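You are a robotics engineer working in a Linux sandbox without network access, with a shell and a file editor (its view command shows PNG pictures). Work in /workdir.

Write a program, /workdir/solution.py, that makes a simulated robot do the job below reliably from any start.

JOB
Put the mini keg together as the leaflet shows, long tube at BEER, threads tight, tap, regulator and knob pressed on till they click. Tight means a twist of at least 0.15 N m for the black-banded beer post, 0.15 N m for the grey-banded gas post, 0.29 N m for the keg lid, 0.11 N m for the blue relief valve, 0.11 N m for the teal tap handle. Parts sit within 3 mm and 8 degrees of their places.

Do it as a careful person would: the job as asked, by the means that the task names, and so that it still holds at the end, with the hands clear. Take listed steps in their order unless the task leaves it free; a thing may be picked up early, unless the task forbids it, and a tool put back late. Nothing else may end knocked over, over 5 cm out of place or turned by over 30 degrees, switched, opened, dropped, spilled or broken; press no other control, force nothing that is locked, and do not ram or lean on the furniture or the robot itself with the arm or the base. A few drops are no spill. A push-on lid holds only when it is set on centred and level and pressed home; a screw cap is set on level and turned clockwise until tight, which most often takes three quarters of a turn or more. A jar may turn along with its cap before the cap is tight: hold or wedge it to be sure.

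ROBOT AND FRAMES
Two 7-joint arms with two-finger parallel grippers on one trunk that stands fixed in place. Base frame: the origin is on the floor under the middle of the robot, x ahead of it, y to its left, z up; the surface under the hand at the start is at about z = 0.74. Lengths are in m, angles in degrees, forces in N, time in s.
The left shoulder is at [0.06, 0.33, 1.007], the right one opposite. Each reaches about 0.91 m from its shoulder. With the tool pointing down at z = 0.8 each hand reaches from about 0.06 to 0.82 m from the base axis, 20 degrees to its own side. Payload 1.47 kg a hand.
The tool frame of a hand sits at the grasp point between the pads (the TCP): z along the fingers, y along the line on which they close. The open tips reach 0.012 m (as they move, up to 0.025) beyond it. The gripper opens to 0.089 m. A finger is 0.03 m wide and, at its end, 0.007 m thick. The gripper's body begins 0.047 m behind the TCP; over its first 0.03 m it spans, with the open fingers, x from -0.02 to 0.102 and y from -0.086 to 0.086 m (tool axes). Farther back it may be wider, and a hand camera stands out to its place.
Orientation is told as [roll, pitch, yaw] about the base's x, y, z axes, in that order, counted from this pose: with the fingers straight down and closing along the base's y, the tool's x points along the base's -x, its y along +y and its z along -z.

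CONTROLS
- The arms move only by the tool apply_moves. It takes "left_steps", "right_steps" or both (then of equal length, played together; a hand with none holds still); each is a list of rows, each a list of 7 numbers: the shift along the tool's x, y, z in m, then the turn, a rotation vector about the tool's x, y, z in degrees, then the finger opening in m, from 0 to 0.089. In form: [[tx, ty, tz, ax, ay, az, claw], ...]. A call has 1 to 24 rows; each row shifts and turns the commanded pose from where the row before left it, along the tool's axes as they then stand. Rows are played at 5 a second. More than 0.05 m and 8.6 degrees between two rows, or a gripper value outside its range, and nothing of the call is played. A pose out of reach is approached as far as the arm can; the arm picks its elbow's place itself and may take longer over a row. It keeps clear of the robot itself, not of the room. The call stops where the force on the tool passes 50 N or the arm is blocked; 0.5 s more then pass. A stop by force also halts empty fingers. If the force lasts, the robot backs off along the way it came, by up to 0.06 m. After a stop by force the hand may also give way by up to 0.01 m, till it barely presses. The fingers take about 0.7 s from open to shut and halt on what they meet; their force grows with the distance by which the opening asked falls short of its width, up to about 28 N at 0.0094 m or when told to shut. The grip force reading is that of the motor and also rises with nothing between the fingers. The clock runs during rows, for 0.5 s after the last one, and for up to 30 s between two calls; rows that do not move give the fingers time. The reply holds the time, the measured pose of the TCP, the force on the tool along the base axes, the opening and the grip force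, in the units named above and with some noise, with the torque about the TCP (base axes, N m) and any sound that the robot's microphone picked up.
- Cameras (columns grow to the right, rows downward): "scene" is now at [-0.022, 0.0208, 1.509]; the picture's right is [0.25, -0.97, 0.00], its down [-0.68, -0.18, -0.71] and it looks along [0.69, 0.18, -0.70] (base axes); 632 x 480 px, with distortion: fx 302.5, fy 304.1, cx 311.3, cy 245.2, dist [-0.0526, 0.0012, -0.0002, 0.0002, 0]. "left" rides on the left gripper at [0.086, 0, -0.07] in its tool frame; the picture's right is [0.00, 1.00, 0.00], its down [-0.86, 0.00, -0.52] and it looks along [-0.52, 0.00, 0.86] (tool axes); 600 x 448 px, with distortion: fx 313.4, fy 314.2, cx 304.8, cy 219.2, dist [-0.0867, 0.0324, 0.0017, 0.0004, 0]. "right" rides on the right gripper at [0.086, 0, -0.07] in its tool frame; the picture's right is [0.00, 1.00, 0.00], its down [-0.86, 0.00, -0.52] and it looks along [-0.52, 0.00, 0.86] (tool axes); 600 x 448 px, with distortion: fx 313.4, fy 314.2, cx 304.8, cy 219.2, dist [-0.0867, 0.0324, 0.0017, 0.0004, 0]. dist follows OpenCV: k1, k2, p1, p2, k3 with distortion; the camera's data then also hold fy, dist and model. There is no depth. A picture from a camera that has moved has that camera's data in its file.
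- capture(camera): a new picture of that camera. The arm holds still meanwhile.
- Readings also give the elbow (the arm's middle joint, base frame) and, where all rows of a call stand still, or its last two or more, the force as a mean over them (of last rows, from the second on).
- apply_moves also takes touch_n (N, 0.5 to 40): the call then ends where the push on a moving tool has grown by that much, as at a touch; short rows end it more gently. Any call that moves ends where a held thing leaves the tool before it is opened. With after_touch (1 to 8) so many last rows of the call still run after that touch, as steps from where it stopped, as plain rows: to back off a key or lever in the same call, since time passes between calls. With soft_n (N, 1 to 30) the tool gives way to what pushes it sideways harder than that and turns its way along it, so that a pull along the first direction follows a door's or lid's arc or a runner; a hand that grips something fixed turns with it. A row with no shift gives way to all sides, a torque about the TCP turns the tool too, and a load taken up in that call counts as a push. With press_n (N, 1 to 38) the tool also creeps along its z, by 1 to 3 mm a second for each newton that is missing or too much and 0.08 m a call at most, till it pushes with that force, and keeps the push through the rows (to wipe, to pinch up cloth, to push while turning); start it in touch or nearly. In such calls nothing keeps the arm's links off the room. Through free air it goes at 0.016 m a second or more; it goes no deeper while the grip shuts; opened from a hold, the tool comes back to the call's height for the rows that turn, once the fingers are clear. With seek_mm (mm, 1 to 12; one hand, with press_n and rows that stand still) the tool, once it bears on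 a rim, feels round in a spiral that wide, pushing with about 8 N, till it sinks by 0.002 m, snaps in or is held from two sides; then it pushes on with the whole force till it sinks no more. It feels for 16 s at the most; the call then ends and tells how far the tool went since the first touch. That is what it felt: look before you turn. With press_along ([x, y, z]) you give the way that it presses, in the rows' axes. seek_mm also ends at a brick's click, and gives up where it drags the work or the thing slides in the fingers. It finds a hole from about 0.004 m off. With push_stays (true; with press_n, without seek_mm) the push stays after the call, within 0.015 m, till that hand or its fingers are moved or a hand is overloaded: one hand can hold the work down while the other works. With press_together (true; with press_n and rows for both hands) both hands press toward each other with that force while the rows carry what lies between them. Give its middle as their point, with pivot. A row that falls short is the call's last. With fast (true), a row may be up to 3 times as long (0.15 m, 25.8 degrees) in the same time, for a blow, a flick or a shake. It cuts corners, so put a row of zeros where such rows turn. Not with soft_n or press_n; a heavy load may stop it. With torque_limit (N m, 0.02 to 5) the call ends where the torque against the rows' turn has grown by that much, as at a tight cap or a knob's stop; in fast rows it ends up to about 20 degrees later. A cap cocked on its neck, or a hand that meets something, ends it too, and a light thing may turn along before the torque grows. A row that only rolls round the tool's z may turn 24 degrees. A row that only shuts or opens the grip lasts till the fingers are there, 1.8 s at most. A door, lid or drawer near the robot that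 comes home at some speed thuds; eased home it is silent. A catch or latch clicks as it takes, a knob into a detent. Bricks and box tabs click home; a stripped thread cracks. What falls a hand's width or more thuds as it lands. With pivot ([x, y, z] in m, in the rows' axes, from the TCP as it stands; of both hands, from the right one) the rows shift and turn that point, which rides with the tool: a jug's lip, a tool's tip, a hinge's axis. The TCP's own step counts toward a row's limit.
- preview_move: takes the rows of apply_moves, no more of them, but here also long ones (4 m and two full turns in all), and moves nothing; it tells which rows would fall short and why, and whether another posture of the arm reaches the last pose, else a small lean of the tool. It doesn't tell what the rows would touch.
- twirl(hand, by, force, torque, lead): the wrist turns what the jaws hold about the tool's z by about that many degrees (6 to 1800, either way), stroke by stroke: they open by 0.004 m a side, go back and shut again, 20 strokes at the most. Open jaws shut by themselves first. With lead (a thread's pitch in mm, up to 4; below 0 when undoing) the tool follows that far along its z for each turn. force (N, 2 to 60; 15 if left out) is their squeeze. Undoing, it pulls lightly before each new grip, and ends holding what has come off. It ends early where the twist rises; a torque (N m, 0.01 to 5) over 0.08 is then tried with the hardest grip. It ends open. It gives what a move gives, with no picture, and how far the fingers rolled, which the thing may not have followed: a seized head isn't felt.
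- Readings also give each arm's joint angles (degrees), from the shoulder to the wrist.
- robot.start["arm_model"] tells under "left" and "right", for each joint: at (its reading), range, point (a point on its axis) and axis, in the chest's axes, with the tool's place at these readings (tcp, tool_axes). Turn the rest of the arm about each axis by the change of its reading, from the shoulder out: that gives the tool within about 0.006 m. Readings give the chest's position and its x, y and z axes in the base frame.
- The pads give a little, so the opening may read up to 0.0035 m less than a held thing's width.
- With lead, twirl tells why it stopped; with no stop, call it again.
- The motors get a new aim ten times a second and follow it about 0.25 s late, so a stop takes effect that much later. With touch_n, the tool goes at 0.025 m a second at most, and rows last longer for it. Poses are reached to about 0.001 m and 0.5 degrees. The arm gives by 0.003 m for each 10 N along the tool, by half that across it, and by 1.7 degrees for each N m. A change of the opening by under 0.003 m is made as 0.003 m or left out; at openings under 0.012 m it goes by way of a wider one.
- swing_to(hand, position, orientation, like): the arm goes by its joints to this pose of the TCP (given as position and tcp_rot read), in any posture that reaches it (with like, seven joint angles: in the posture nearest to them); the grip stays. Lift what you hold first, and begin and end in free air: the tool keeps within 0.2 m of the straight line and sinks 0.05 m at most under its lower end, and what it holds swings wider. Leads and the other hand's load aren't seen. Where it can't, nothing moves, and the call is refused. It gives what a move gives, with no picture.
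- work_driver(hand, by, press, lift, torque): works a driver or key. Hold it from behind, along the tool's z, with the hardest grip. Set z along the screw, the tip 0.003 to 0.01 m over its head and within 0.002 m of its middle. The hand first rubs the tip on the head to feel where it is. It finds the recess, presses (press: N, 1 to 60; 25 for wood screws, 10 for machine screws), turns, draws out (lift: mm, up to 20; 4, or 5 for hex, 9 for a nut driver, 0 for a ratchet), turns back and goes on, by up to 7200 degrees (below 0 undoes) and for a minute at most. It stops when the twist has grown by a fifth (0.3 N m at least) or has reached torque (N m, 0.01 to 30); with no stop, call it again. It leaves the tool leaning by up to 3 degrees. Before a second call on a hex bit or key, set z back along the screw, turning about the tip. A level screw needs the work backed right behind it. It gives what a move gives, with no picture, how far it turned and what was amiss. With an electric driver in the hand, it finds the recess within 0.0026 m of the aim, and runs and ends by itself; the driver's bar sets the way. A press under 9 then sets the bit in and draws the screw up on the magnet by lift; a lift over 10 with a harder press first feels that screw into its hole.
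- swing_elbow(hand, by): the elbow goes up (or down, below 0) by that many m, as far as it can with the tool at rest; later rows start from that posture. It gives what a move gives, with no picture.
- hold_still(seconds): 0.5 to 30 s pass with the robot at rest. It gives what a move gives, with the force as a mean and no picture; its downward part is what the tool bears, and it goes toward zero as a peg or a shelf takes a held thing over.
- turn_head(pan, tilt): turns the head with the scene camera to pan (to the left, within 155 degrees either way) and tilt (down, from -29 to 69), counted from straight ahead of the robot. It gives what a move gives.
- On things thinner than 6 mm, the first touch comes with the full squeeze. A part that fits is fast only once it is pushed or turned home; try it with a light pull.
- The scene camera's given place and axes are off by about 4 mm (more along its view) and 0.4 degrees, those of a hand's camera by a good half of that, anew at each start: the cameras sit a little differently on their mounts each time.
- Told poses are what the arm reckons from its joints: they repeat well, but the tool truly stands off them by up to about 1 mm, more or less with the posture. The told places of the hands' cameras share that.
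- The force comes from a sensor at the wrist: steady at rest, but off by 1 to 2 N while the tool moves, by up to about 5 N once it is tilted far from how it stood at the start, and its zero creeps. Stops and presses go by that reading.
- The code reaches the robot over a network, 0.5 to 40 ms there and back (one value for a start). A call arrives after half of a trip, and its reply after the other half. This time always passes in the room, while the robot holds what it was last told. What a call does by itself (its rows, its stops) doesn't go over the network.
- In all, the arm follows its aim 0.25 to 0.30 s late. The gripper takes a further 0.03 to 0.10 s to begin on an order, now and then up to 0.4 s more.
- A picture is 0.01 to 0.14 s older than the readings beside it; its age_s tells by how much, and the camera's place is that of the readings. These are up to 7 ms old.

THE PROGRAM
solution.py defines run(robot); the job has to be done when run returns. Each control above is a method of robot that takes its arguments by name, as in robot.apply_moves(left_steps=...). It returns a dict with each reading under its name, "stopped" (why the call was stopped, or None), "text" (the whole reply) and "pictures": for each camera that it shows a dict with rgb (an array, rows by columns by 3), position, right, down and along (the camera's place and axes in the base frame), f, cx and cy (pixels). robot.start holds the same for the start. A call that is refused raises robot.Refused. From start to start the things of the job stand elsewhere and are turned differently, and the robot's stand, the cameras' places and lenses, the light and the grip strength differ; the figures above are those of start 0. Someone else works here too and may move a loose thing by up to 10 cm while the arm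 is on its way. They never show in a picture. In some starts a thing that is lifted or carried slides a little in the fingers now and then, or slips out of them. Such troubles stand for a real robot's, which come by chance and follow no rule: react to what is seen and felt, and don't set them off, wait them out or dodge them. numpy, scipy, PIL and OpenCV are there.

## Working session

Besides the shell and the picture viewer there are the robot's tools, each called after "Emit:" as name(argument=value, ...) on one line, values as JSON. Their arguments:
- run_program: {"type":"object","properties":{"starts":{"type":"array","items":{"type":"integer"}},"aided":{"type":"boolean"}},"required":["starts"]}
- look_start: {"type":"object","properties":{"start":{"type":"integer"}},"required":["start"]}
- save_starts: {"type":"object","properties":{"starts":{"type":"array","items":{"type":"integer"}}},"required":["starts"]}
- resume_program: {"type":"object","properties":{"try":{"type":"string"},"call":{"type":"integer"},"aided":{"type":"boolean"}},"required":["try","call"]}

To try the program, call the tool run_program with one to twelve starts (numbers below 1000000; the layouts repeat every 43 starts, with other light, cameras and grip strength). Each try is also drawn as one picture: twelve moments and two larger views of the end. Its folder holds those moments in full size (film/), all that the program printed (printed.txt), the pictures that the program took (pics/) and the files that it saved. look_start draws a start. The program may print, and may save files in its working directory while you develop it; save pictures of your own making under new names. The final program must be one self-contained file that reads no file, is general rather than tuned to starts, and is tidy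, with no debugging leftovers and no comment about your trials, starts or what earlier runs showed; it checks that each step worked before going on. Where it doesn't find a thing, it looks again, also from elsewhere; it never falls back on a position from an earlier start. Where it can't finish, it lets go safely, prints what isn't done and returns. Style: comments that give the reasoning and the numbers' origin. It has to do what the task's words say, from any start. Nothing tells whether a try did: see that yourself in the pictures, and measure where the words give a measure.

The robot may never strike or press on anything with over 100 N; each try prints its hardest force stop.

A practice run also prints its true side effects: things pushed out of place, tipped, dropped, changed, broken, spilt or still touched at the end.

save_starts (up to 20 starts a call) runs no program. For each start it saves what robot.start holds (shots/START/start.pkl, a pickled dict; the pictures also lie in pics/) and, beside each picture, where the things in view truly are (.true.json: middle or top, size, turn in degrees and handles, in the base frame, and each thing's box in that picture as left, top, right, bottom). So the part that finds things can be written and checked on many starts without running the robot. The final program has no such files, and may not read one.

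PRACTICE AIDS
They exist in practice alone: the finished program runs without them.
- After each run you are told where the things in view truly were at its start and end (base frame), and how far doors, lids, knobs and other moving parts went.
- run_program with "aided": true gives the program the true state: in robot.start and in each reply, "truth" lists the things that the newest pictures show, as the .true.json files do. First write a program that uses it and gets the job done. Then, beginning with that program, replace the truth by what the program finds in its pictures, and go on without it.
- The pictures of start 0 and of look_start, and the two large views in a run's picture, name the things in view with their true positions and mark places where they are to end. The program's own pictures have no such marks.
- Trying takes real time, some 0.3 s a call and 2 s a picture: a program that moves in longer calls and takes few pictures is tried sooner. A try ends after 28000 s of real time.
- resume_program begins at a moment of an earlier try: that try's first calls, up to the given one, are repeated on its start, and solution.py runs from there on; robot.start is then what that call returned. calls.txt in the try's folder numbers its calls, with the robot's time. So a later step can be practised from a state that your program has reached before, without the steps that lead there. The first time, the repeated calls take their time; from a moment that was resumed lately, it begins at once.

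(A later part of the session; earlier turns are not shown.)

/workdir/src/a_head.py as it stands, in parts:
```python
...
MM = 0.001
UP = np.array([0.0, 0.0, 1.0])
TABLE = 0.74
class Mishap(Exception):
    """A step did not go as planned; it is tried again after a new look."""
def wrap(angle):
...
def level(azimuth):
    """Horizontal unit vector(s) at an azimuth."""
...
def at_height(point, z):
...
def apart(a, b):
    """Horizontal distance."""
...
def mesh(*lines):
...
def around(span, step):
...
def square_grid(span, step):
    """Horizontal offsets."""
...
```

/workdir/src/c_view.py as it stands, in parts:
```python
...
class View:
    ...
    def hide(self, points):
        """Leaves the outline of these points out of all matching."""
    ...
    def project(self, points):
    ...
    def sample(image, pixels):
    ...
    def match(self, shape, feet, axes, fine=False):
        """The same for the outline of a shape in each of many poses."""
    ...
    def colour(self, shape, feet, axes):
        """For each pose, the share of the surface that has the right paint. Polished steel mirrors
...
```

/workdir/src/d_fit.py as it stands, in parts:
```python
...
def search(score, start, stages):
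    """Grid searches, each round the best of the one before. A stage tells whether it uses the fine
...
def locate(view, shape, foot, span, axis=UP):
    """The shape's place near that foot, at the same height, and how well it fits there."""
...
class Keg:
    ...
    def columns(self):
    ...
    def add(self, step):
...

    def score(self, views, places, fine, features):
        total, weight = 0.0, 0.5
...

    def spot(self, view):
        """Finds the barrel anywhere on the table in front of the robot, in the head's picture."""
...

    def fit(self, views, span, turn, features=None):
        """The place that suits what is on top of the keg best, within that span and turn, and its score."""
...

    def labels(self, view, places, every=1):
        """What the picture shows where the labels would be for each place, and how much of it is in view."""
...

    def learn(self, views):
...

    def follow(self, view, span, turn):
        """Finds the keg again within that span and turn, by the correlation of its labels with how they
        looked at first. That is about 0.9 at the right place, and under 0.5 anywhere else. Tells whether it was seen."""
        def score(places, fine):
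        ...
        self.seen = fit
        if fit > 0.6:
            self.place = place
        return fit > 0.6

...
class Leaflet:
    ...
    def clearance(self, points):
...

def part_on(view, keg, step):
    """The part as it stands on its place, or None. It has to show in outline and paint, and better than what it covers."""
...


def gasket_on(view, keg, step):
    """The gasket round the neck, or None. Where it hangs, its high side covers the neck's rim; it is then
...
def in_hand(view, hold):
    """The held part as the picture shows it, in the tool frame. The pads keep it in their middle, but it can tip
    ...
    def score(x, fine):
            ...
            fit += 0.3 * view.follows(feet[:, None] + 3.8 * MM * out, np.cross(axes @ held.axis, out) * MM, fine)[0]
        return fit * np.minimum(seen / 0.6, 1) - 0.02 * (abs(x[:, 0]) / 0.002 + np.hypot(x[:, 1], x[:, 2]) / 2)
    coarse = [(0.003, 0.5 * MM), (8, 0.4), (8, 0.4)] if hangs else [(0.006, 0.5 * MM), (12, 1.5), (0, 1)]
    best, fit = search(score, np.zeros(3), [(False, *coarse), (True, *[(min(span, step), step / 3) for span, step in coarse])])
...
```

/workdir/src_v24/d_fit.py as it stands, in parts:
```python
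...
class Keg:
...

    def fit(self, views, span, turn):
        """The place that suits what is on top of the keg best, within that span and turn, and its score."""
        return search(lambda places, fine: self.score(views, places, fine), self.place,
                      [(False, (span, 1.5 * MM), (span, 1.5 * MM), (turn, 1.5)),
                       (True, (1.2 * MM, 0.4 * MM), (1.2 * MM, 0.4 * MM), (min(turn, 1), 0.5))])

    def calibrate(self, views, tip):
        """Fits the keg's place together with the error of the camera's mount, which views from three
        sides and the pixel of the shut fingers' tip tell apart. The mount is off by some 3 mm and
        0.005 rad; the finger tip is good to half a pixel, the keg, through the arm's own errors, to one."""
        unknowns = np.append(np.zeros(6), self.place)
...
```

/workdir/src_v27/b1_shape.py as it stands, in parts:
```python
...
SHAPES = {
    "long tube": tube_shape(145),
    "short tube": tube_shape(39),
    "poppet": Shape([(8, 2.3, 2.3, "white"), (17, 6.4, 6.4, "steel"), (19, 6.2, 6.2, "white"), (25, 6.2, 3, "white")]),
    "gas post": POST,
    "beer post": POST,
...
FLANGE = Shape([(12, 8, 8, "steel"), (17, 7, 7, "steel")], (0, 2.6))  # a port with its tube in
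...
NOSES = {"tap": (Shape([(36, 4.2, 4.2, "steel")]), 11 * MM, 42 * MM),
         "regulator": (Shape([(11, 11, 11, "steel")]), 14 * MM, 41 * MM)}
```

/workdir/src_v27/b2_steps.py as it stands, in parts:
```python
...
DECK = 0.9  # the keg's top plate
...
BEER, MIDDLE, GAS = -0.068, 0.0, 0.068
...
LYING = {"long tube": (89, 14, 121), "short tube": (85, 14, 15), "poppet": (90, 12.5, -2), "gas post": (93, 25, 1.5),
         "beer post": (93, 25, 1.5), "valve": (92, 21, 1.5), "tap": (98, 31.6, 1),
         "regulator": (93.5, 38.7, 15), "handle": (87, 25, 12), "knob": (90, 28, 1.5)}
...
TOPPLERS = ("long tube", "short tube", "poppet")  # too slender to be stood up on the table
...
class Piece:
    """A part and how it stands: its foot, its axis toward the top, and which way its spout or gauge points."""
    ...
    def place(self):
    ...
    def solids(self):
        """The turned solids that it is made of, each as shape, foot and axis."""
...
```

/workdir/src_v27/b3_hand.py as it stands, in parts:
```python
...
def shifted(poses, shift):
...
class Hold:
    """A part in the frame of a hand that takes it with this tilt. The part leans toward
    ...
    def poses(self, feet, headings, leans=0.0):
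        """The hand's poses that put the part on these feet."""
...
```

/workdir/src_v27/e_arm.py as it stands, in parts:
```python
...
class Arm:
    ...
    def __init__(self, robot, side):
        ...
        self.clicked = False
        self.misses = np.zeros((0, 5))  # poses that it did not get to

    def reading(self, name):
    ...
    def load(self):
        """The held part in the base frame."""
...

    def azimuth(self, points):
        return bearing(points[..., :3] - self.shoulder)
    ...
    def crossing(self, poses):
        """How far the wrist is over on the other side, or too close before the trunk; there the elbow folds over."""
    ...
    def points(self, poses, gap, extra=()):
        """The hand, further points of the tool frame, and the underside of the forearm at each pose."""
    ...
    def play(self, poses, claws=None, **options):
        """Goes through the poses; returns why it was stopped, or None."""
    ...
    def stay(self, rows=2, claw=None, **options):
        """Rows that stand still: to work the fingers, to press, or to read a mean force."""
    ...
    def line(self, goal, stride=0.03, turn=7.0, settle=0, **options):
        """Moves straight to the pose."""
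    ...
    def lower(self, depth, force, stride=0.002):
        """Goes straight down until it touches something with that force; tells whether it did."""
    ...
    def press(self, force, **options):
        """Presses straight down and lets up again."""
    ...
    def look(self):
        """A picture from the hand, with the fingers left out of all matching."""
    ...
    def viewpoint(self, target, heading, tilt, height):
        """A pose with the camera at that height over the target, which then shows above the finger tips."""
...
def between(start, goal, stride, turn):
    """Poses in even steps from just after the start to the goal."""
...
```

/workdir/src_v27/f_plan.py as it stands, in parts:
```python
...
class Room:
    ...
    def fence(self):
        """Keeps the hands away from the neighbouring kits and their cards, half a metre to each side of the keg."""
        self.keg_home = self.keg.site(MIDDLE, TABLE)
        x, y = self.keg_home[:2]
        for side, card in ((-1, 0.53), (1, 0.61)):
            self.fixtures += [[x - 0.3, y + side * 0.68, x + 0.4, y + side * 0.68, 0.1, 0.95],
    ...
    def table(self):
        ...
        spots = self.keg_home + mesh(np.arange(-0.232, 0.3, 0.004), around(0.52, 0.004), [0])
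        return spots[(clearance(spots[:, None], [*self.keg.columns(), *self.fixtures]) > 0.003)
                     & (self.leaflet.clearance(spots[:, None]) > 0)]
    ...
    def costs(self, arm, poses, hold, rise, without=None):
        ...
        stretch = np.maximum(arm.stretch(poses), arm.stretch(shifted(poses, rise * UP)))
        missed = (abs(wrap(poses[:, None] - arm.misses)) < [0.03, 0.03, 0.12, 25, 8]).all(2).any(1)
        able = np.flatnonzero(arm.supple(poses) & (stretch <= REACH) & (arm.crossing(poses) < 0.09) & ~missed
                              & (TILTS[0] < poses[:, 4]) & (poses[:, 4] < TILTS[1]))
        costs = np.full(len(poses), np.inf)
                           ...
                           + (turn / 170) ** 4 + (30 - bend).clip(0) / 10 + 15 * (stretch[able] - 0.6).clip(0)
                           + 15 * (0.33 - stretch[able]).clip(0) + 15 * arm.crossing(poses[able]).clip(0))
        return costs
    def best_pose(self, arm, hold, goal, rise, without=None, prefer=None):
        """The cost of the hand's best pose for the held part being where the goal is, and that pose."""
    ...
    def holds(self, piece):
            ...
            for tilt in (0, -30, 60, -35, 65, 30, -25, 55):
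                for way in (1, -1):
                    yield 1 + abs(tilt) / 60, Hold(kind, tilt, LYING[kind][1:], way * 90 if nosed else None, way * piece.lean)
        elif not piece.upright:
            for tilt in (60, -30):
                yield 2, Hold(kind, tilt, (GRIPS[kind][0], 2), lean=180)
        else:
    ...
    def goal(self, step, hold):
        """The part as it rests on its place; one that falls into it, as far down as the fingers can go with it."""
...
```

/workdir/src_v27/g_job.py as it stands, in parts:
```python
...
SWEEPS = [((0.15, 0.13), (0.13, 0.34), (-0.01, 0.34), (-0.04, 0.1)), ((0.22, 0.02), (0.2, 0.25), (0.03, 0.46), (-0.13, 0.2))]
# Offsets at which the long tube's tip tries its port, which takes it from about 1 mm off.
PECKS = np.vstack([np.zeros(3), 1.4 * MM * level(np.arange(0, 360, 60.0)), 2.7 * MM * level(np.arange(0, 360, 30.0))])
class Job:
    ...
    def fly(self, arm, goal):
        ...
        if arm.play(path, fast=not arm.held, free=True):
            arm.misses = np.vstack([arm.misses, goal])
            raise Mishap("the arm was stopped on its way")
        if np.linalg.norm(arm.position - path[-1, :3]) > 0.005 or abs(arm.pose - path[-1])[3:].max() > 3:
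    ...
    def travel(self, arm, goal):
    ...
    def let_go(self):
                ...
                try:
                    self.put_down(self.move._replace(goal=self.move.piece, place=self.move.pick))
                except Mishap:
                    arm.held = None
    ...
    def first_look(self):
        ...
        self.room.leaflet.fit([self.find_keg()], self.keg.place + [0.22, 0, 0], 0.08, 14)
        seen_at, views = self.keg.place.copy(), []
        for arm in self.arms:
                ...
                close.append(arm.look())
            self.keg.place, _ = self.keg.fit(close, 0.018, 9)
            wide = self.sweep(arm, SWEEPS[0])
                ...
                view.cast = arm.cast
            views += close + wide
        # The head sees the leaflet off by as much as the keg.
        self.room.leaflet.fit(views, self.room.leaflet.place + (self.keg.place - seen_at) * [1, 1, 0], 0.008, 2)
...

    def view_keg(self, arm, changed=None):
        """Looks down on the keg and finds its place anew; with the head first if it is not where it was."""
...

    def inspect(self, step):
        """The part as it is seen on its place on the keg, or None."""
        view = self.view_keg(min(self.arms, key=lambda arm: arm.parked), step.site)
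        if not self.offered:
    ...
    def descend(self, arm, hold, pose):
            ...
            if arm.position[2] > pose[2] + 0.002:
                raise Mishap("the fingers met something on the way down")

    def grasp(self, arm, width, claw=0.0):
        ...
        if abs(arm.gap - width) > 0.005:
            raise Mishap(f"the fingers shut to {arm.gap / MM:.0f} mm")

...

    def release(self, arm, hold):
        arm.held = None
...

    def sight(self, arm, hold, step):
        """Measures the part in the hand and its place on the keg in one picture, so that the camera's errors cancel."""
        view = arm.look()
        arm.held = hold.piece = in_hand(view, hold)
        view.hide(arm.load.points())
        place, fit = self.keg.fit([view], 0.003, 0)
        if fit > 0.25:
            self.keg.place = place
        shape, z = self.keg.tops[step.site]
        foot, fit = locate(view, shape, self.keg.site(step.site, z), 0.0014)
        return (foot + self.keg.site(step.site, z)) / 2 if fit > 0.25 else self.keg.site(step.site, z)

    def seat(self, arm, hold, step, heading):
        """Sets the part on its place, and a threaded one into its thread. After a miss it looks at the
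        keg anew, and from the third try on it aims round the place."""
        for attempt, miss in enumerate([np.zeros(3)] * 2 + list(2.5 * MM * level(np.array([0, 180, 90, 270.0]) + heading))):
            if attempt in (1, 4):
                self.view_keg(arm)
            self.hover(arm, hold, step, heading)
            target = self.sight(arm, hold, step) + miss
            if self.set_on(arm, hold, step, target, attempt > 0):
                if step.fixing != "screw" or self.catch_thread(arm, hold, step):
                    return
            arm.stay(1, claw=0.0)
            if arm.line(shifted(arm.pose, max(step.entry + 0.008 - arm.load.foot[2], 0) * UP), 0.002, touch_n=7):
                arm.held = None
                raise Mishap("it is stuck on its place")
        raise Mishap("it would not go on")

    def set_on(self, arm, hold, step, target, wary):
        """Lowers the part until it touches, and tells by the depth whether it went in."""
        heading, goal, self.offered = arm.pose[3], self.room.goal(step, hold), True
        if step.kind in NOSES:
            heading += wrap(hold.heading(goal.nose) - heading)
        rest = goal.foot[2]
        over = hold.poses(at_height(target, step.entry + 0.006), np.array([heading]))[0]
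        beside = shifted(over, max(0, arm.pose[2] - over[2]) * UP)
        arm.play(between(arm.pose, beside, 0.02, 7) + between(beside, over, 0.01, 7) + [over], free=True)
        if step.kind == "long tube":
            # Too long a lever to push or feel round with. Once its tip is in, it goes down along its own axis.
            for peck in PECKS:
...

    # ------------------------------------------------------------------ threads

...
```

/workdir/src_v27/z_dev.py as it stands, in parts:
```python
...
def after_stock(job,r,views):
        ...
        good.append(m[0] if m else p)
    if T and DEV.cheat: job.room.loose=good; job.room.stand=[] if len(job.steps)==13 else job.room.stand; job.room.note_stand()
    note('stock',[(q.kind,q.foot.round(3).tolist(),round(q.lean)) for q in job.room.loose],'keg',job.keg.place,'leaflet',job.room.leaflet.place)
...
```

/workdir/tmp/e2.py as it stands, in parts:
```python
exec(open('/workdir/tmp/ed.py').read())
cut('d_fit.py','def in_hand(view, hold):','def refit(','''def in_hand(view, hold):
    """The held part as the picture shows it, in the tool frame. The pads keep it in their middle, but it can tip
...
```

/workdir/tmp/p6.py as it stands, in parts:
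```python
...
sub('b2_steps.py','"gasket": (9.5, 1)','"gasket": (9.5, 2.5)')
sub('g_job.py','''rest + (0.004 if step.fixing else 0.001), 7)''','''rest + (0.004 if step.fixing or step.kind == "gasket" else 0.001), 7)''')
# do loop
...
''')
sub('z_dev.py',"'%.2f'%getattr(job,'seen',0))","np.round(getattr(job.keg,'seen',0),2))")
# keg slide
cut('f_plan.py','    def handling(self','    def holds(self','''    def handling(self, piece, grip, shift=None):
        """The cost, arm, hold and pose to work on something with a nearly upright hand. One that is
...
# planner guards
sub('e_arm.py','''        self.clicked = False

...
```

```bash
cd /workdir; cp -r src src_v28pre; python3 - <<'E'
exec(open('tmp/ed.py').read())
# --- keg following
sub('d_fit.py','''    def follow(self, view, span, turn):
        """Finds the keg again within that span and turn, by the correlation of its labels with how they
        looked at first. That is about 0.9 at the right place, and under 0.5 anywhere else. Tells whether it was seen."""''',
'''    def follow(self, view, span, turn, least=0.6):
        """Finds the keg again within that span and turn, by the correlation of its labels with how they looked
        at first. That is over 0.9 where both show well, and under 0.8 at any wrong place. Tells whether it was seen."""''')
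sub('d_fit.py','''        if fit > 0.6:
            self.place = place
        return fit > 0.6''','''        if fit > least:
            self.place = place
        return fit > least''')
cut('d_fit.py','    def score(self, views, places, fine, features):','    def spot(self','')
cut('d_fit.py','    def fit(self, views, span, turn, features=None):','    def labels(self','''    def fit(self, views, span, turn):
        """Fits its place, within that span and turn, to the outlines of its three openings."""
        def score(places, fine):
            fits = np.array([view.match(shape, self.site(site, z, places), UP, fine)
                             for view in views for site, (shape, z) in self.tops.items()])
            return fits.prod(1).sum(0) / (fits[:, 1].sum(0) + 0.5)
        self.place, _ = search(score, self.place, [(False, (span, 1.5 * MM), (span, 1.5 * MM), (turn, 1.5)),
                                                   (True, (1.2 * MM, 0.4 * MM), (1.2 * MM, 0.4 * MM), (1, 0.5))])

''')
sub('g_job.py','self.keg.place, _ = self.keg.fit(close, 0.018, 9)','self.keg.fit(close, 0.018, 9)')
sub('g_job.py','seen_at, views = self.keg.place.copy(), []','seen_at, close_ups, views = self.keg.place.copy(), [], []')
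sub('g_job.py','''            views += close + wide
''','''            close_ups += close
            views += close + wide
        self.keg.learn(close_ups)
''')
cut('g_job.py','    def view_keg(self','    def inspect(','''    def view_keg(self, arm):
        """Looks down on the keg and finds its place anew; with the head first if it is not near where it was."""
        for least in (0.8, 0.6):
            height = 0.2 + (arm.held.shape.height if arm.held else 0)
            arm.claw = 0.0
            self.travel(arm, arm.viewpoint(self.keg.site(MIDDLE, DECK + 0.03), 0.0, 20.0, height))
            view = arm.look()
            if arm.held:
                view.hide(arm.load.points())
            if self.keg.follow(view, 0.045, 30, least):
                return view
            self.find_keg()
        raise Mishap("the keg was not found again")

''')
sub('g_job.py','key=lambda arm: arm.parked), step.site)','key=lambda arm: arm.parked))')
cut('g_job.py','    def sight(self','    # ------------------------------------------------------------------ threads','''    def sight(self, arm, hold, step):
        """Measures the part in the hand and its place on the keg in one picture, so that the camera's errors cancel.
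        The place is the mean of what the labels and its own outline tell; None if neither shows where it was."""
        view = arm.look()
        arm.held = hold.piece = in_hand(view, hold)
        view.hide(arm.load.points())
        shape, z = self.keg.tops[step.site]
        feet = [self.keg.site(step.site, z)] if self.keg.follow(view, 0.003, 0) else []
        foot, fit = locate(view, shape, self.keg.site(step.site, z), 0.0014 if feet else 0.0028)
        feet += [foot] * int(fit > 0.25)
        return np.mean(feet, 0) if feet else None

    def seat(self, arm, hold, step, heading):
        """Sets the part on its place, and a threaded one into its thread. After a miss it looks at the
        keg anew, and from the third try on it aims round the place."""
        for attempt, miss in enumerate([np.zeros(3)] * 2 + list(2.5 * MM * level(np.array([0, 180, 90, 270.0]) + heading))):
            if attempt in (1, 4):
                self.view_keg(arm)
            self.hover(arm, hold, step, heading)
            tilt, target = hold.tilt, self.sight(arm, hold, step)
            if abs(hold.tilt - tilt) > 6:  # it has tipped between the pads, and the hand has to tip back as far
                cost, pose = self.room.best_pose(arm, hold, self.room.goal(step, hold), 0.02, prefer=heading)
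                if np.isinf(cost):
                    raise Mishap("it has tipped in the fingers")
                heading = pose[3]
                self.hover(arm, hold, step, heading)
                target = self.sight(arm, hold, step)
            if target is None and attempt == 0:
                continue
            target = self.keg.site(step.site, DECK) if target is None else target
            if self.set_on(arm, hold, step, target + miss, attempt > 0):
                if step.fixing != "screw" or self.catch_thread(arm, hold, step):
                    return
            arm.stay(1, claw=0.0)
            if arm.line(shifted(arm.pose, max(step.entry + 0.008 - arm.load.foot[2], 0) * UP), 0.002, touch_n=7):
                arm.held = None
                raise Mishap("it is stuck on its place")
        raise Mishap("it would not go on")

    def set_on(self, arm, hold, step, target, wary):
        """Lowers the part until it touches, and tells by the depth whether it went in."""
        heading, goal, self.offered = arm.pose[3], self.room.goal(step, hold), True
        if step.kind in NOSES:
            heading += wrap(hold.heading(goal.nose) - heading)
        rest = goal.foot[2]
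        over = hold.poses(at_height(target, step.entry + 0.006), np.array([heading]))[0]
        beside = shifted(over, max(0, arm.pose[2] - over[2]) * UP)
        arm.play(between(arm.pose, beside, 0.02, 7) + between(beside, over, 0.01, 7) + [over], free=True)
        if step.kind in TOPPLERS:
            # A push would tip these in the fingers, so they only peck. Once the tip is in, they go down along their own axis.
            for peck in PECKS:
                arm.play([shifted(arm.pose, (over[2] - 0.003 - arm.pose[2]) * UP)] + [shifted(over, peck - 0.003 * UP)] * 2, free=True)
                if not arm.lower(0.009, 2.5, 1.3 * MM):
                    axis = arm.load.axis
                    arm.line(shifted(arm.pose, axis * (rest - arm.load.foot[2]) / axis[2]), 0.005, touch_n=8)
                    break
        else:
            # A push slides it in over the chamfers; from farther off it has to feel for the hole.
            arm.lower(step.entry + 0.006 - rest + 0.004, 7)
            if arm.load.foot[2] > rest + 0.003 or (wary and step.fixing == "screw"):
                arm.press(8, seek_mm=4)
        return arm.load.foot[2] < rest + 0.003

''')
sub('g_job.py',"# Offsets at which the long tube's tip tries its port, which takes it from about 1 mm off.","# Offsets at which a tube's or poppet's tip tries its hole, which takes it from about 1 mm off.")
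sub('d_fit.py','[(0.006, 0.5 * MM), (12, 1.5), (0, 1)]','[(0.006, 0.5 * MM), (36, 1.5), (0, 1)]')
sub('d_fit.py',"- 0.02 * (abs(x[:, 0]) / 0.002 + np.hypot(x[:, 1], x[:, 2]) / 2)","- 0.02 * (abs(x[:, 0]) / 0.002 + np.hypot(x[:, 1], x[:, 2]).clip(0, 12) / 2)")
# --- put back
sub('g_job.py','''                    self.put_down(self.move._replace(goal=self.move.piece, place=self.move.pick))
''','''                    self.put_back(self.move)
''')
sub('g_job.py','''    def release(self, arm, hold):''','''    def put_back(self, move):
        """Puts the carried part down where it came from, or elsewhere if the hand, as it now holds it, does not get there."""
        upright = move.piece.kind not in TOPPLERS and move.piece.upright
        stops = [move.piece, *self.room.stops(move.piece, upright)]
        moves = (self.room.move(move.piece, [(0, move.arm, move.hold)], stop) for stop in stops)
        self.put_down(next(filter(None, moves), move._replace(goal=move.piece, place=move.pick)))

    def release(self, arm, hold):''')
# --- part_on
cut('d_fit.py','def part_on(','def gasket_on(','''def hole_area(view, top):
    """How many square millimetres within 6.5 mm of that point are much darker than the steel round them."""
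    disc = square_grid(0.007, 0.5 * MM)
    light = view.sample(view.light, view.project(top + disc[apart(disc, np.zeros(3)) < 0.0065])[None])[0]
    return np.clip((np.percentile(light, 80) - light - 0.7) / 0.4, 0, 1).sum() * 0.25


def part_on(view, keg, step):
    """The part as it stands on its place, or None. It has to show in outline and paint, and about as well as what it covers.
    A tube shows by the hole, which it narrows from some 47 to 20 square millimetres; a poppet by its white cap over that hole."""
    below, height = keg.tops[step.site]
    shape, home = (FLANGE, DECK) if "tube" in step.kind else (SHAPES[step.kind], step.home)
    offsets = mesh(around(1.5 * MM, 0.5 * MM), around(1.5 * MM, 0.5 * MM), np.arange(0, 0.012, MM))
    feet = keg.site(step.site, home) + offsets
    fits = view.match(shape, feet, UP, True)[0] - 10 * offsets[:, 2] - 30 * apart(offsets, np.zeros(3))
    fit, foot = fits.max(), feet[fits.argmax()]
    paint = view.colour(shape, foot[None], UP)[0]
    covered = locate(view, below, keg.site(step.site, height), MM)[1] if below.radius < shape.radius + 1.5 * MM else 0
    keg.seen = (fit, paint, covered, hole_area(view, foot + shape.height * UP))
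    if "tube" in step.kind:
        there = hole_area(view, foot + shape.height * UP) < 35
    else:
        there = paint > 0.85 if step.kind == "poppet" else fit * paint > 0.1 and fit > covered - 0.12
    return Piece(step.kind, foot + (step.home - home) * UP) if there else None


''')
# --- lying grips
sub('f_plan.py','''                for way in (1, -1):
                    yield 1 + abs(tilt) / 60, Hold(kind, tilt, LYING[kind][1:], way * 90 if nosed else None, way * piece.lean)
''','''                for way in (1, -1):
                    # From the side of its foot, the pads' low corner has to reach on to a slender part's wide end.
                    grip = np.add(LYING[kind][1:], [0, 19 * (way * tilt > 0 and kind in TOPPLERS)])
                    yield 1 + abs(tilt) / 60, Hold(kind, tilt, tuple(grip), way * 90 if nosed else None, way * piece.lean)
''')
# --- misses
sub('f_plan.py','''(arm.crossing(poses) < 0.09) & ~missed
''','''(arm.crossing(poses) < 0.09)
''')
sub('f_plan.py','''.all(2).any(1)
''','''.all(2).sum(1)
''')
sub('f_plan.py','''+ 15 * arm.crossing(poses[able]).clip(0))''','''+ 15 * arm.crossing(poses[able]).clip(0) + 6 * missed[able])''')
sub('e_arm.py','''        self.misses = np.zeros((0, 5))  # poses that it did not get to
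''','''        self.misses = np.zeros((0, 5))  # poses at which something went wrong
''')
sub('e_arm.py','''    def azimuth(self, points):''','''    def missed(self, pose, why):
        """Notes a pose, so that others are preferred from now on, and gives the mishap."""
        self.misses = np.vstack([self.misses, pose])
        return Mishap(why)

    def azimuth(self, points):''')
sub('g_job.py','''            arm.misses = np.vstack([arm.misses, goal])
            raise Mishap("the arm was stopped on its way")''','''            raise arm.missed(goal, "the arm was stopped on its way")''')
sub('g_job.py','''                arm.misses = np.vstack([arm.misses, goal])
                raise Mishap("the arm fell short")''','''                raise arm.missed(goal, "the arm fell short")''')
sub('g_job.py','raise Mishap("the fingers met something on the way down")','raise arm.missed(pose, "the fingers met something on the way down")')
sub('g_job.py','''raise Mishap(f"the fingers shut to {arm.gap / MM:.0f} mm")''','''raise arm.missed(arm.pose, f"the fingers shut to {arm.gap / MM:.0f} mm")''')
# --- valve rest
sub('f_plan.py','''        """Keeps the hands away from the neighbouring kits and their cards, half a metre to each side of the keg."""
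        self.keg_home = self.keg.site(MIDDLE, TABLE)
        x, y = self.keg_home[:2]
''','''        """Keeps the hands away from what belongs to the bench: the flat valve rest to the
        right of the keg, and the neighbouring kits and their cards, half a metre to each side."""
        self.keg_home = self.keg.site(MIDDLE, TABLE)
        x, y = self.keg_home[:2]
        self.fixtures = [[x - 0.03, y - 0.27, x - 0.03, y - 0.27, 0.025, TABLE + 0.01]]
''')
sub('f_plan.py','''(clearance(spots[:, None], [*self.keg.columns(), *self.fixtures]) > 0.003)''','''(clearance(spots[:, None] + 0.02 * UP, [*self.keg.columns(), *self.fixtures]) > 0.003)''')
sub('z_dev.py',"job.room.stand=[] if len(job.steps)==13 else job.room.stand;","job.room.stand=[] if DEV.surveys==0 else job.room.stand;")
E
grep -n "keg.fit\|\.score(" src/*.py; sh tmp/build.sh dev True; cat tmp/t36.py
```

```text
src/g_job.py:136:            self.keg.fit(close, 0.018, 9)
2087 solution.py
exec(open('/workdir/tmp/dev.py').read())
sys.path.insert(0,'tmp'); from lay import things
class R: pass
def scene(st):
    T=things(st); k=[t for t in T if t['name']=='mini keg']
    r=R(); r.start=pickle.load(open('shots/%d/start.pkl'%st,'rb')); arms=[Arm(r,'right'),Arm(r,'left')]
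    room=Room(arms); room.keg.place=np.array([*k[0]['centre'][:2],0.]); room.fence()
    f=room.leaflet.fit([View(r.start['pictures']['scene'])],room.keg.place+[0.215,0,0],0.064,12)
    for t in T:
        if t['name'] in NAMES:
            n=NAMES[t['name']]
            if not t['tilt']: room.loose.append(Piece(n,truefoot(t),UP,level(t['yaw']-90.) if n in NOSES else None))
    if st==21: room.loose.append(Piece('gas post',np.array([0.704,0.096,0.74]))); room.leaflet.place=np.array([0.7642,0.11,0.5])
    room.note_stand(); return room,f
def show(m): return '%s%.0f/%.1f'%(m.arm.side[0],m.hold.tilt,m.cost)+('p' if m.hold.width<0.009 else '')+('*' if m.goal.foot[2]<0.77 else '')
if __name__=='__main__':
  for st in map(int,sys.argv[1:]):
    room,f=scene(st); out=[]; t0=time.time()
    for step in STEPS:
        c=[p for p in room.loose if p.kind==step.kind]
        if c:
            m=room.plan(c[0],step)
            if not m:
                s=room.room_for(c[0]); out.append('!!%s %s shift %s'%(step.kind,(c[0].foot-room.keg.site(0,0))[:2],s and s[0]))
                if s is not None: room.keg.place=room.keg.place+s[0]; m=room.plan(c[0],step); out.append(show(m) if m else "NONE")
            elif m.cost>6 or m.goal.foot[2]<0.77: out.append(step.kind+':'+show(m))
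            room.loose.remove(c[0])
        else: out.append('(no %s)'%step.kind)
        if step.kind!='gasket': room.keg.tops[step.site]=(FLANGE,DECK) if 'tube' in step.kind else (SHAPES[step.kind],step.home)
    print(st,'L%.2f%s'%(f,(room.leaflet.place-room.keg_home*[1,1,0]).round(3)),room.keg_home[:2],'%.0fs'%(time.time()-t0),' '.join(out))
```

```bash
cd /workdir; cat tmp/t47.py; cat tmp/t40.py; (timeout 500 python3 tmp/t36.py 0 1 2 3 4 5 6 7 8 9 10 11 12 13 14 15 > tmp/o1.txt 2>&1 &  timeout 500 python3 tmp/t36.py 16 17 18 19 20 21 22 23 24 25 26 27 28 29 30 31 > tmp/o2.txt 2>&1; wait); cat tmp/o1.txt tmp/o2.txt | cut -c1-260
```

```text
exec(open('/workdir/tmp/dev.py').read())
rows=[]
for run in sum((runs(a) for a in sys.argv[1:]),[]):
    C=cal(run); last=None
    for p in load(run,'sight '):
        if not p.get('held'): continue
        v=hv(p,C); kind,foot,axis,nose=(list(p['held'])+[None])[:4]; pos,R=v.hand
        class H: pass
        h=H(); h.piece=Piece(kind,foot,axis,nose); h.lowest=p.get('lowest') or GRIPS[kind][1]*MM
        r=in_hand(v,h); w=r.moved(R,pos); w0=h.piece.moved(R,pos)
        tt=[t for t in p['truth'] or [] if NAMES.get(t['name'])==kind and np.linalg.norm(np.array(t['centre'])-w.middle)<0.04]
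        if not tt: continue
        A=tool_axes(bearing(R[:,1])+90,0.).T; m=truefoot(tt[0]); m[2]=tt[0]['centre'][2]
        f=lambda w:(A@(m-w.middle)*[1000,1000,-1000]).round(1)
        rows.append((kind,run,p['no'],'t%.0f'%np.degrees(np.arctan2(axis[0],-axis[2])),'prior',f(w0),'new',f(w),'lean %.1f %.1f true %d'%(np.degrees(np.cross(axis,r.axis)[1]),np.degrees(r.axis[1]),tt[0]['tilt']),'fit %.2f'%v.fit))
for r in sorted(rows,key=lambda r:r[0]): print(*r)
exec(open('/workdir/tmp/dev.py').read())
rows=[];ims=[]
def boxmid(q): return q.middle+(0 if q.nose is None else q.nose*{'tap':0.016,'regulator':0.0045}[q.kind])
for run in sum([runs(a) for a in sys.argv[1:]],[]):
    ps=load(run); C=cal(run,ps)
    for p in ps:
        if not p['tag'].startswith('approach'): continue
        v=hv(p,C); j=Job.__new__(Job); j.keg=keg=keg_at(p)
        ts=[t for t in p['truth'] if t['name'] in NAMES and t['tilt']<5]
        if not ts: continue
        t=min(ts,key=lambda t:np.linalg.norm(np.array(t['centre'])-v.hand[0]))
        if np.linalg.norm(np.array(t['centre'])-v.hand[0])>0.14 or apart(np.array(t['centre']),v.hand[0])>0.03: continue
        kind=NAMES[t['name']]; f=truefoot(t); nose=level(t['yaw']-90.+6) if kind in NOSES else None
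        q0=Piece(kind,f+[0.003,-0.002,0],UP,nose); s,_=refit([v],keg,q0,0.008,12)
        try: q=j.confirm(v,q0)
        except Mishap: q=q0
        e=apart(q.foot,f)*1000; de=0 if nose is None else wrap(bearing(q.nose)-t['yaw']+90)
        rows.append((kind,s,e,de))
        if s<0.18 or e>2.5 or abs(de)>5 or not q.upright:
            print(run,p['no'],kind,'s %.2f err %.1f nose %.0f lean %.0f'%(s,e,de,q.lean))
            ims.append(overlay(v,list(q.solids()),v.project(q.middle),70,280,run+' '+p['no']))
for k in SHAPES:
    r=np.array([x[1:] for x in rows if x[0]==k])
    if len(r): print(k,len(r),'score min %.2f med %.2f'%(r[:,0].min(),np.median(r[:,0])),'err med %.1f max %.1f'%(np.median(r[:,1]),r[:,1].max()),r[:,2].round() if k in NOSES else '')
if ims: sheet(ims[:20],5)
0 L0.44[ 0.235 -0.029  1.   ] [0.6 0.1] 6s (no short tube) (no poppet)
1 L0.41[ 0.257 -0.004 -1.5  ] [0.6  0.05] 7s beer post:r55/7.6
2 L0.35[ 0.203  0.041 -7.   ] [ 0.65 -0.05] 7s 
3 L0.37[ 0.21   0.037 -7.   ] [0.55 0.05] 14s !!tap [ 0.1442 -0.068 ] shift [-0.0346  0.02    0.    ] r10/4.5p
4 L0.35[ 0.217 -0.068  3.5  ] [0.55 0.  ] 7s (no beer post)
5 L0.50[ 0.215 -0.057  3.   ] [ 0.55 -0.05] 8s 
6 L0.37[ 0.235  0.012 -1.   ] [0.55 0.  ] 8s 
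7 L0.34[ 0.226  0.031 -4.   ] [0.55 0.  ] 7s (no gas post)
8 L0.35[ 0.238 -0.013 -1.5  ] [0.6 0. ] 7s 
Traceback (most recent call last):
  File "/workdir/tmp/t36.py", line 18, in <module>
    room,f=scene(st); out=[]; t0=time.time()
           ~~~~~^^^^
  File "/workdir/tmp/t36.py", line 7, in scene
    room=Room(arms); room.keg.place=np.array([*k[0]['centre'][:2],0.]); room.fence()
                                               ~^^^
IndexError: list index out of range
16 L0.29[ 0.216 -0.068  1.   ] [0.55 0.05] 8s 
17 L0.42[ 0.232 -0.003  0.5  ] [0.55 0.1 ] 7s (no gas post)
18 L0.43[0.253 0.044 2.5  ] [ 0.55 -0.05] 7s (no lid) (no valve)
19 L0.39[ 0.225 -0.034 -1.   ] [ 0.55 -0.1 ] 8s (no short tube)
20 L0.28[ 0.196 -0.026  5.5  ] [0.55 0.  ] 8s 
21 L0.41[0.214 0.01  0.5  ] [0.55 0.1 ] 14s !!gas post [ 0.154 -0.004] shift [-0.0346  0.02    0.    ] l-5/1.4
22 L0.18[ 0.163  0.065 12.5  ] [0.55 0.05] 8s 
23 L0.26[ 0.188  0.025 -3.5  ] [0.55 0.  ] 8s 
24 L0.42[ 0.213  0.046 -8.5  ] [0.55 0.  ] 8s 
25 L0.16[ 0.219 -0.061  3.5  ] [0.55 0.  ] 12s !!regulator [ 0.2115 -0.2225] shift None
26 L0.33[ 0.201 -0.031 -4.   ] [0.65 0.  ] 9s tap:r-5/6.0*
27 L0.36[ 0.25  -0.015 -1.5  ] [0.55 0.  ] 7s (no handle)
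28 L0.31[ 0.203 -0.002  5.5  ] [ 0.55 -0.1 ] 8s lid:r35/6.2 (no valve)
29 L0.49[0.237 0.007 3.   ] [0.6 0.1] 8s 
30 L0.30[ 0.208 -0.068 -3.5  ] [0.55 0.1 ] 8s 
Traceback (most recent call last):
  File "/workdir/tmp/t36.py", line 18, in <module>
    room,f=scene(st); out=[]; t0=time.time()
           ~~~~~^^^^
  File "/workdir/tmp/t36.py", line 7, in scene
    room=Room(arms); room.keg.place=np.array([*k[0]['centre'][:2],0.]); room.fence()
                                               ~^^^
IndexError: list index out of range
```

```bash
cd /workdir; timeout 560 python3 tmp/t47.py '027*' '026*' 2>&1 | cut -c1-200
```

```text
beer post 027_start13 076 t-5 prior [ 0.3 -0.6  0.5] new [ 0.8 -0.6  0.5] lean 0.0 0.0 true 0 fit 0.45
beer post 027_start2 094 t25 prior [-0.2  0.1 -0.5] new [ 0.4  0.1 -0.5] lean 0.0 0.0 true 0 fit 0.51
beer post 027_start5 082 t5 prior [ 0.7  0.4 -0.3] new [ 0.4  0.4 -0.3] lean 0.0 0.0 true 0 fit 0.36
gas post 027_start13 071 t0 prior [ 0.3 -0.1 -0.1] new [ 0.4 -0.1 -0.1] lean 0.0 0.0 true 0 fit 0.40
gas post 027_start13 073 t0 prior [ 0.8 -0.3  0.4] new [ 0.8 -0.3  0.4] lean 0.0 0.0 true 0 fit 0.42
gas post 027_start2 075 t0 prior [ 2.3 -0.1  0.3] new [ 1.4 -0.1  0.5] lean 0.0 0.0 true 1 fit 0.38
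gas post 027_start5 061 t-0 prior [0.9 0.6 0.4] new [1.1 0.6 0.4] lean 0.0 0.0 true 0 fit 0.41
gas post 027_start5 063 t-0 prior [2.6 0.  0.5] new [2.1 0.  0.5] lean 0.5 0.0 true 0 fit 0.35
gasket 027_start13 080 t-0 prior [-0.2  0.   1.1] new [0.6 0.  1.1] lean 0.0 0.0 true 0 fit 0.58
gasket 027_start2 098 t-0 prior [ 0.1 -0.6  0.8] new [ 0.8 -0.6  0.8] lean 0.0 0.0 true 1 fit 0.48
gasket 027_start5 086 t0 prior [ 0.1 -0.2  0.6] new [ 0.7 -0.2  0.6] lean 0.0 0.0 true 1 fit 0.48
handle 027_start13 097 t-30 prior [ 1.4  0.5 -0.2] new [ 2.2  0.5 -0.2] lean 0.0 0.0 true 0 fit 0.61
handle 027_start2 140 t-0 prior [1.6 0.3 0. ] new [ 1.1  0.3 -0. ] lean 2.0 0.0 true 0 fit 0.49
knob 027_start13 101 t10 prior [ 1.3 -0.8  0.5] new [ 0.9 -0.8  0.5] lean 3.0 0.0 true 1 fit 0.56
knob 027_start2 145 t15 prior [ 1.2 -0.  -0.6] new [ 0.5 -0.  -0.6] lean 2.5 0.0 true 0 fit 0.50
lid 027_start13 084 t20 prior [ 0.6 -1.  -1.1] new [-0.3 -1.  -1.1] lean 0.0 0.0 true 3 fit 0.47
lid 027_start2 101 t-5 prior [ 0.4 -0.1 -0.3] new [ 0.4 -0.1 -0.3] lean -0.5 0.0 true 0 fit 0.52
long tube 027_start13 017 t10 prior [-0.2  0.3  0.2] new [-0.1 -1.3  0.2] lean -0.4 -1.3 true 1 fit 0.55
long tube 027_start19 017 t20 prior [ 1.1  1.2 -0.7] new [ 0.4 -0.6 -0.7] lean -0.3 -1.5 true 1 fit 0.47
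long tube 027_start2 017 t25 prior [-0.   0.5  0.2] new [ 0.3 -0.3  0.2] lean -0.3 -0.7 true 0 fit 0.61
long tube 027_start5 017 t15 prior [ 0.4  0.6 -0. ] new [ 0.2 -0.2 -0. ] lean -0.1 -0.7 true 1 fit 0.68
poppet 027_start13 055 t-0 prior [0.7 0.3 0.1] new [0.9 0.3 0.1] lean 1.0 0.0 true 0 fit 0.26
poppet 027_start13 058 t-10 prior [0.3 0.4 0.1] new [0.7 0.4 0.1] lean 0.0 0.0 true 0 fit 0.41
poppet 027_start2 069 t15 prior [1.9 0.1 0.5] new [2.4 0.1 0.5] lean -4.5 0.0 true 0 fit 0.27
poppet 027_start2 072 t5 prior [1.8 0.7 0.1] new [1.8 0.7 0.1] lean -1.5 0.0 true 0 fit 0.29
poppet 027_start5 055 t5 prior [ 1.6  0.  -0.4] new [ 0.8  0.  -0.1] lean -1.0 0.0 true 0 fit 0.29
poppet 027_start5 058 t0 prior [ 0.1 -0.3 -0.5] new [ 0.1 -0.3 -0.5] lean -0.5 0.0 true 0 fit 0.29
regulator 027_start13 094 t10 prior [-0.5 -0.4  0.3] new [-0.4 -0.4  0.3] lean -0.5 0.0 true 0 fit 0.53
regulator 027_start2 121 t10 prior [-0.6 -0.2 -0. ] new [ 0.4 -0.2 -0. ] lean 0.0 0.0 true 0 fit 0.55
short tube 027_start13 036 t-10 prior [ 0.4 -0.1  0.6] new [ 0.8 -0.1  0.6] lean -0.8 0.0 true 1 fit 0.48
short tube 027_start2 036 t-20 prior [-0.5 -0.   0.6] new [ 1.8 -0.2  0.6] lean 0.0 -0.7 true 1 fit 0.75
short tube 027_start2 047 t15 prior [0.  1.1 0.7] new [1.  0.4 0.7] lean 1.2 -2.3 true 2 fit 0.43
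short tube 027_start2 049 t15 prior [ 2.8  0.6 10.8] new [ 4.7 -0.1 10.7] lean 2.4 -2.4 true 6 fit 0.34
short tube 027_start2 050 t17 prior [ 5.2  0.9 14.4] new [ 5.3 -0.1 14.2] lean 6.0 -3.6 true 9 fit 0.34
short tube 027_start5 036 t-20 prior [-1.4 -0.7 -0.1] new [ 0.8 -0.7 -0.1] lean 0.4 0.3 true 1 fit 0.88
tap 027_start13 091 t-20 prior [-0.  -0.4  0.2] new [-0.  -0.4  0.2] lean 0.0 0.0 true 0 fit 0.11
tap 027_start2 108 t0 prior [-1.   0.2  0.9] new [0.4 0.2 0.9] lean -1.0 0.0 true 0 fit 0.47
tap 027_start5 109 t-10 prior [-0.9  0.5  0.5] new [-0.6  0.5  0.5] lean -1.0 0.0 true 0 fit 0.24
tap 027_start5 111 t-9 prior [-7.3  0.9  6.2] new [-7.3  0.9  6.2] lean 0.0 0.0 true 30 fit 0.18
tap 027_start5 112 t-9 prior [-2.3  1.1  1.8] new [-2.3  1.1  1.8] lean 0.0 0.0 true 7 fit 0.20
tap 027_start5 123 t5 prior [ 0.4 -1.2 -1.2] new [ 0.2 -1.2 -1.2] lean -1.5 0.0 true 1 fit 0.47
tap 027_start5 134 t5 prior [ 0.8 -1.  -0. ] new [ 0.1 -1.  -0. ] lean -0.5 0.0 true 0 fit 0.45
tap 027_start5 136 t7 prior [ 2.4 -0.4  2.8] new [-0.1 -0.4  3. ] lean -14.3 0.0 true 13 fit 0.26
tap 027_start5 147 t0 prior [ 1.  -0.4  0. ] new [ 0.  -0.4  0. ] lean -1.5 0.0 true 0 fit 0.47
tap 027_start5 158 t-10 prior [-1.7 -0.6 -0.9] new [-0.8 -0.6 -0.9] lean -2.5 0.0 true 0 fit 0.45
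tap 027_start5 160 t-8 prior [-1.6 -1.1 -8.7] new [ 2.8 -1.1 -5.7] lean 33.7 0.0 true 29 fit 0.28
tap 027_start5 161 t-8 prior [-0.3 -0.2 -0.5] new [ 0.7 -0.2 -0.5] lean 2.0 0.0 true 4 fit 0.42
valve 027_start13 088 t0 prior [ 0.1 -1.5 -0.2] new [ 0.6 -1.5 -0.2] lean 1.0 0.0 true 0 fit 0.62
valve 027_start2 105 t-0 prior [ 0.3 -0.2  0.1] new [ 0.2 -0.2  0.1] lean 0.5 0.0 true 0 fit 0.60
```

```bash
cd /workdir; timeout 560 python3 tmp/t40.py '027*' '026*' '025*' '024*' 2>&1 | cut -c1-200
```

```text
027_start13 090 tap s 0.13 err 5.0 nose 1 lean 0
027_start13 098 handle s 0.40 err 3.1 nose 0 lean 0
026_start3 023 lid s 0.18 err 1.1 nose 0 lean 0
024_start11 066 gas post s 0.46 err 2.8 nose 0 lean 0
long tube 12 score min 0.42 med 0.44 err med 1.4 max 1.7 
short tube 12 score min 0.28 med 0.34 err med 0.8 max 2.3 
poppet 22 score min 0.36 med 0.51 err med 0.9 max 2.2 
gas post 26 score min 0.34 med 0.45 err med 0.9 max 2.8 
beer post 19 score min 0.19 med 0.36 err med 0.6 max 1.7 
gasket 17 score min 0.52 med 0.57 err med 0.8 max 1.3 
lid 21 score min 0.18 med 0.52 err med 0.9 max 1.5 
valve 14 score min 0.54 med 0.58 err med 0.7 max 1.2 
tap 17 score min 0.13 med 0.36 err med 1.1 max 5.0 [ 1.  2.  2.  0.  1.  2. -2.  0.  0. -1.  1.  1. -1. -2. -1.  1. -2.]
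regulator 16 score min 0.26 med 0.37 err med 1.1 max 1.7 [-1.  0. -1.  0.  0. -3.  1. -2. -2.  0. -3.  0.  3. -3. -1. -3.]
handle 9 score min 0.40 med 0.54 err med 1.8 max 3.1 
knob 8 score min 0.48 med 0.58 err med 0.9 max 2.2 
```

```bash
cd /workdir; cat > tmp/t50.py <<'E'
exec(open('/workdir/tmp/dev.py').read())
ims=[]
for run in sum([runs(a) for a in sys.argv[2:]],[]):
    ps=load(run,'approach '+sys.argv[1]); C=cal(run)
    for p in ps:
        v=hv(p,C)
        ts=[t for t in p['truth'] if NAMES.get(t['name'])==sys.argv[1] and t['tilt']<5]
        if not ts: continue
        t=ts[0]; q=Piece(sys.argv[1],truefoot(t),UP,level(t['yaw']-90.))
        ims.append(overlay(v,[],v.project(q.middle),75,300,run+' '+p['no'],0.55))
        ims.append(overlay(v,list(q.solids()),v.project(q.middle),75,300,run+' '+p['no'],0.55))
sheet(ims[:24],6)
E
python3 tmp/t50.py tap '027*' '026*' '025*' '024*'
```

```text
(no output)
```

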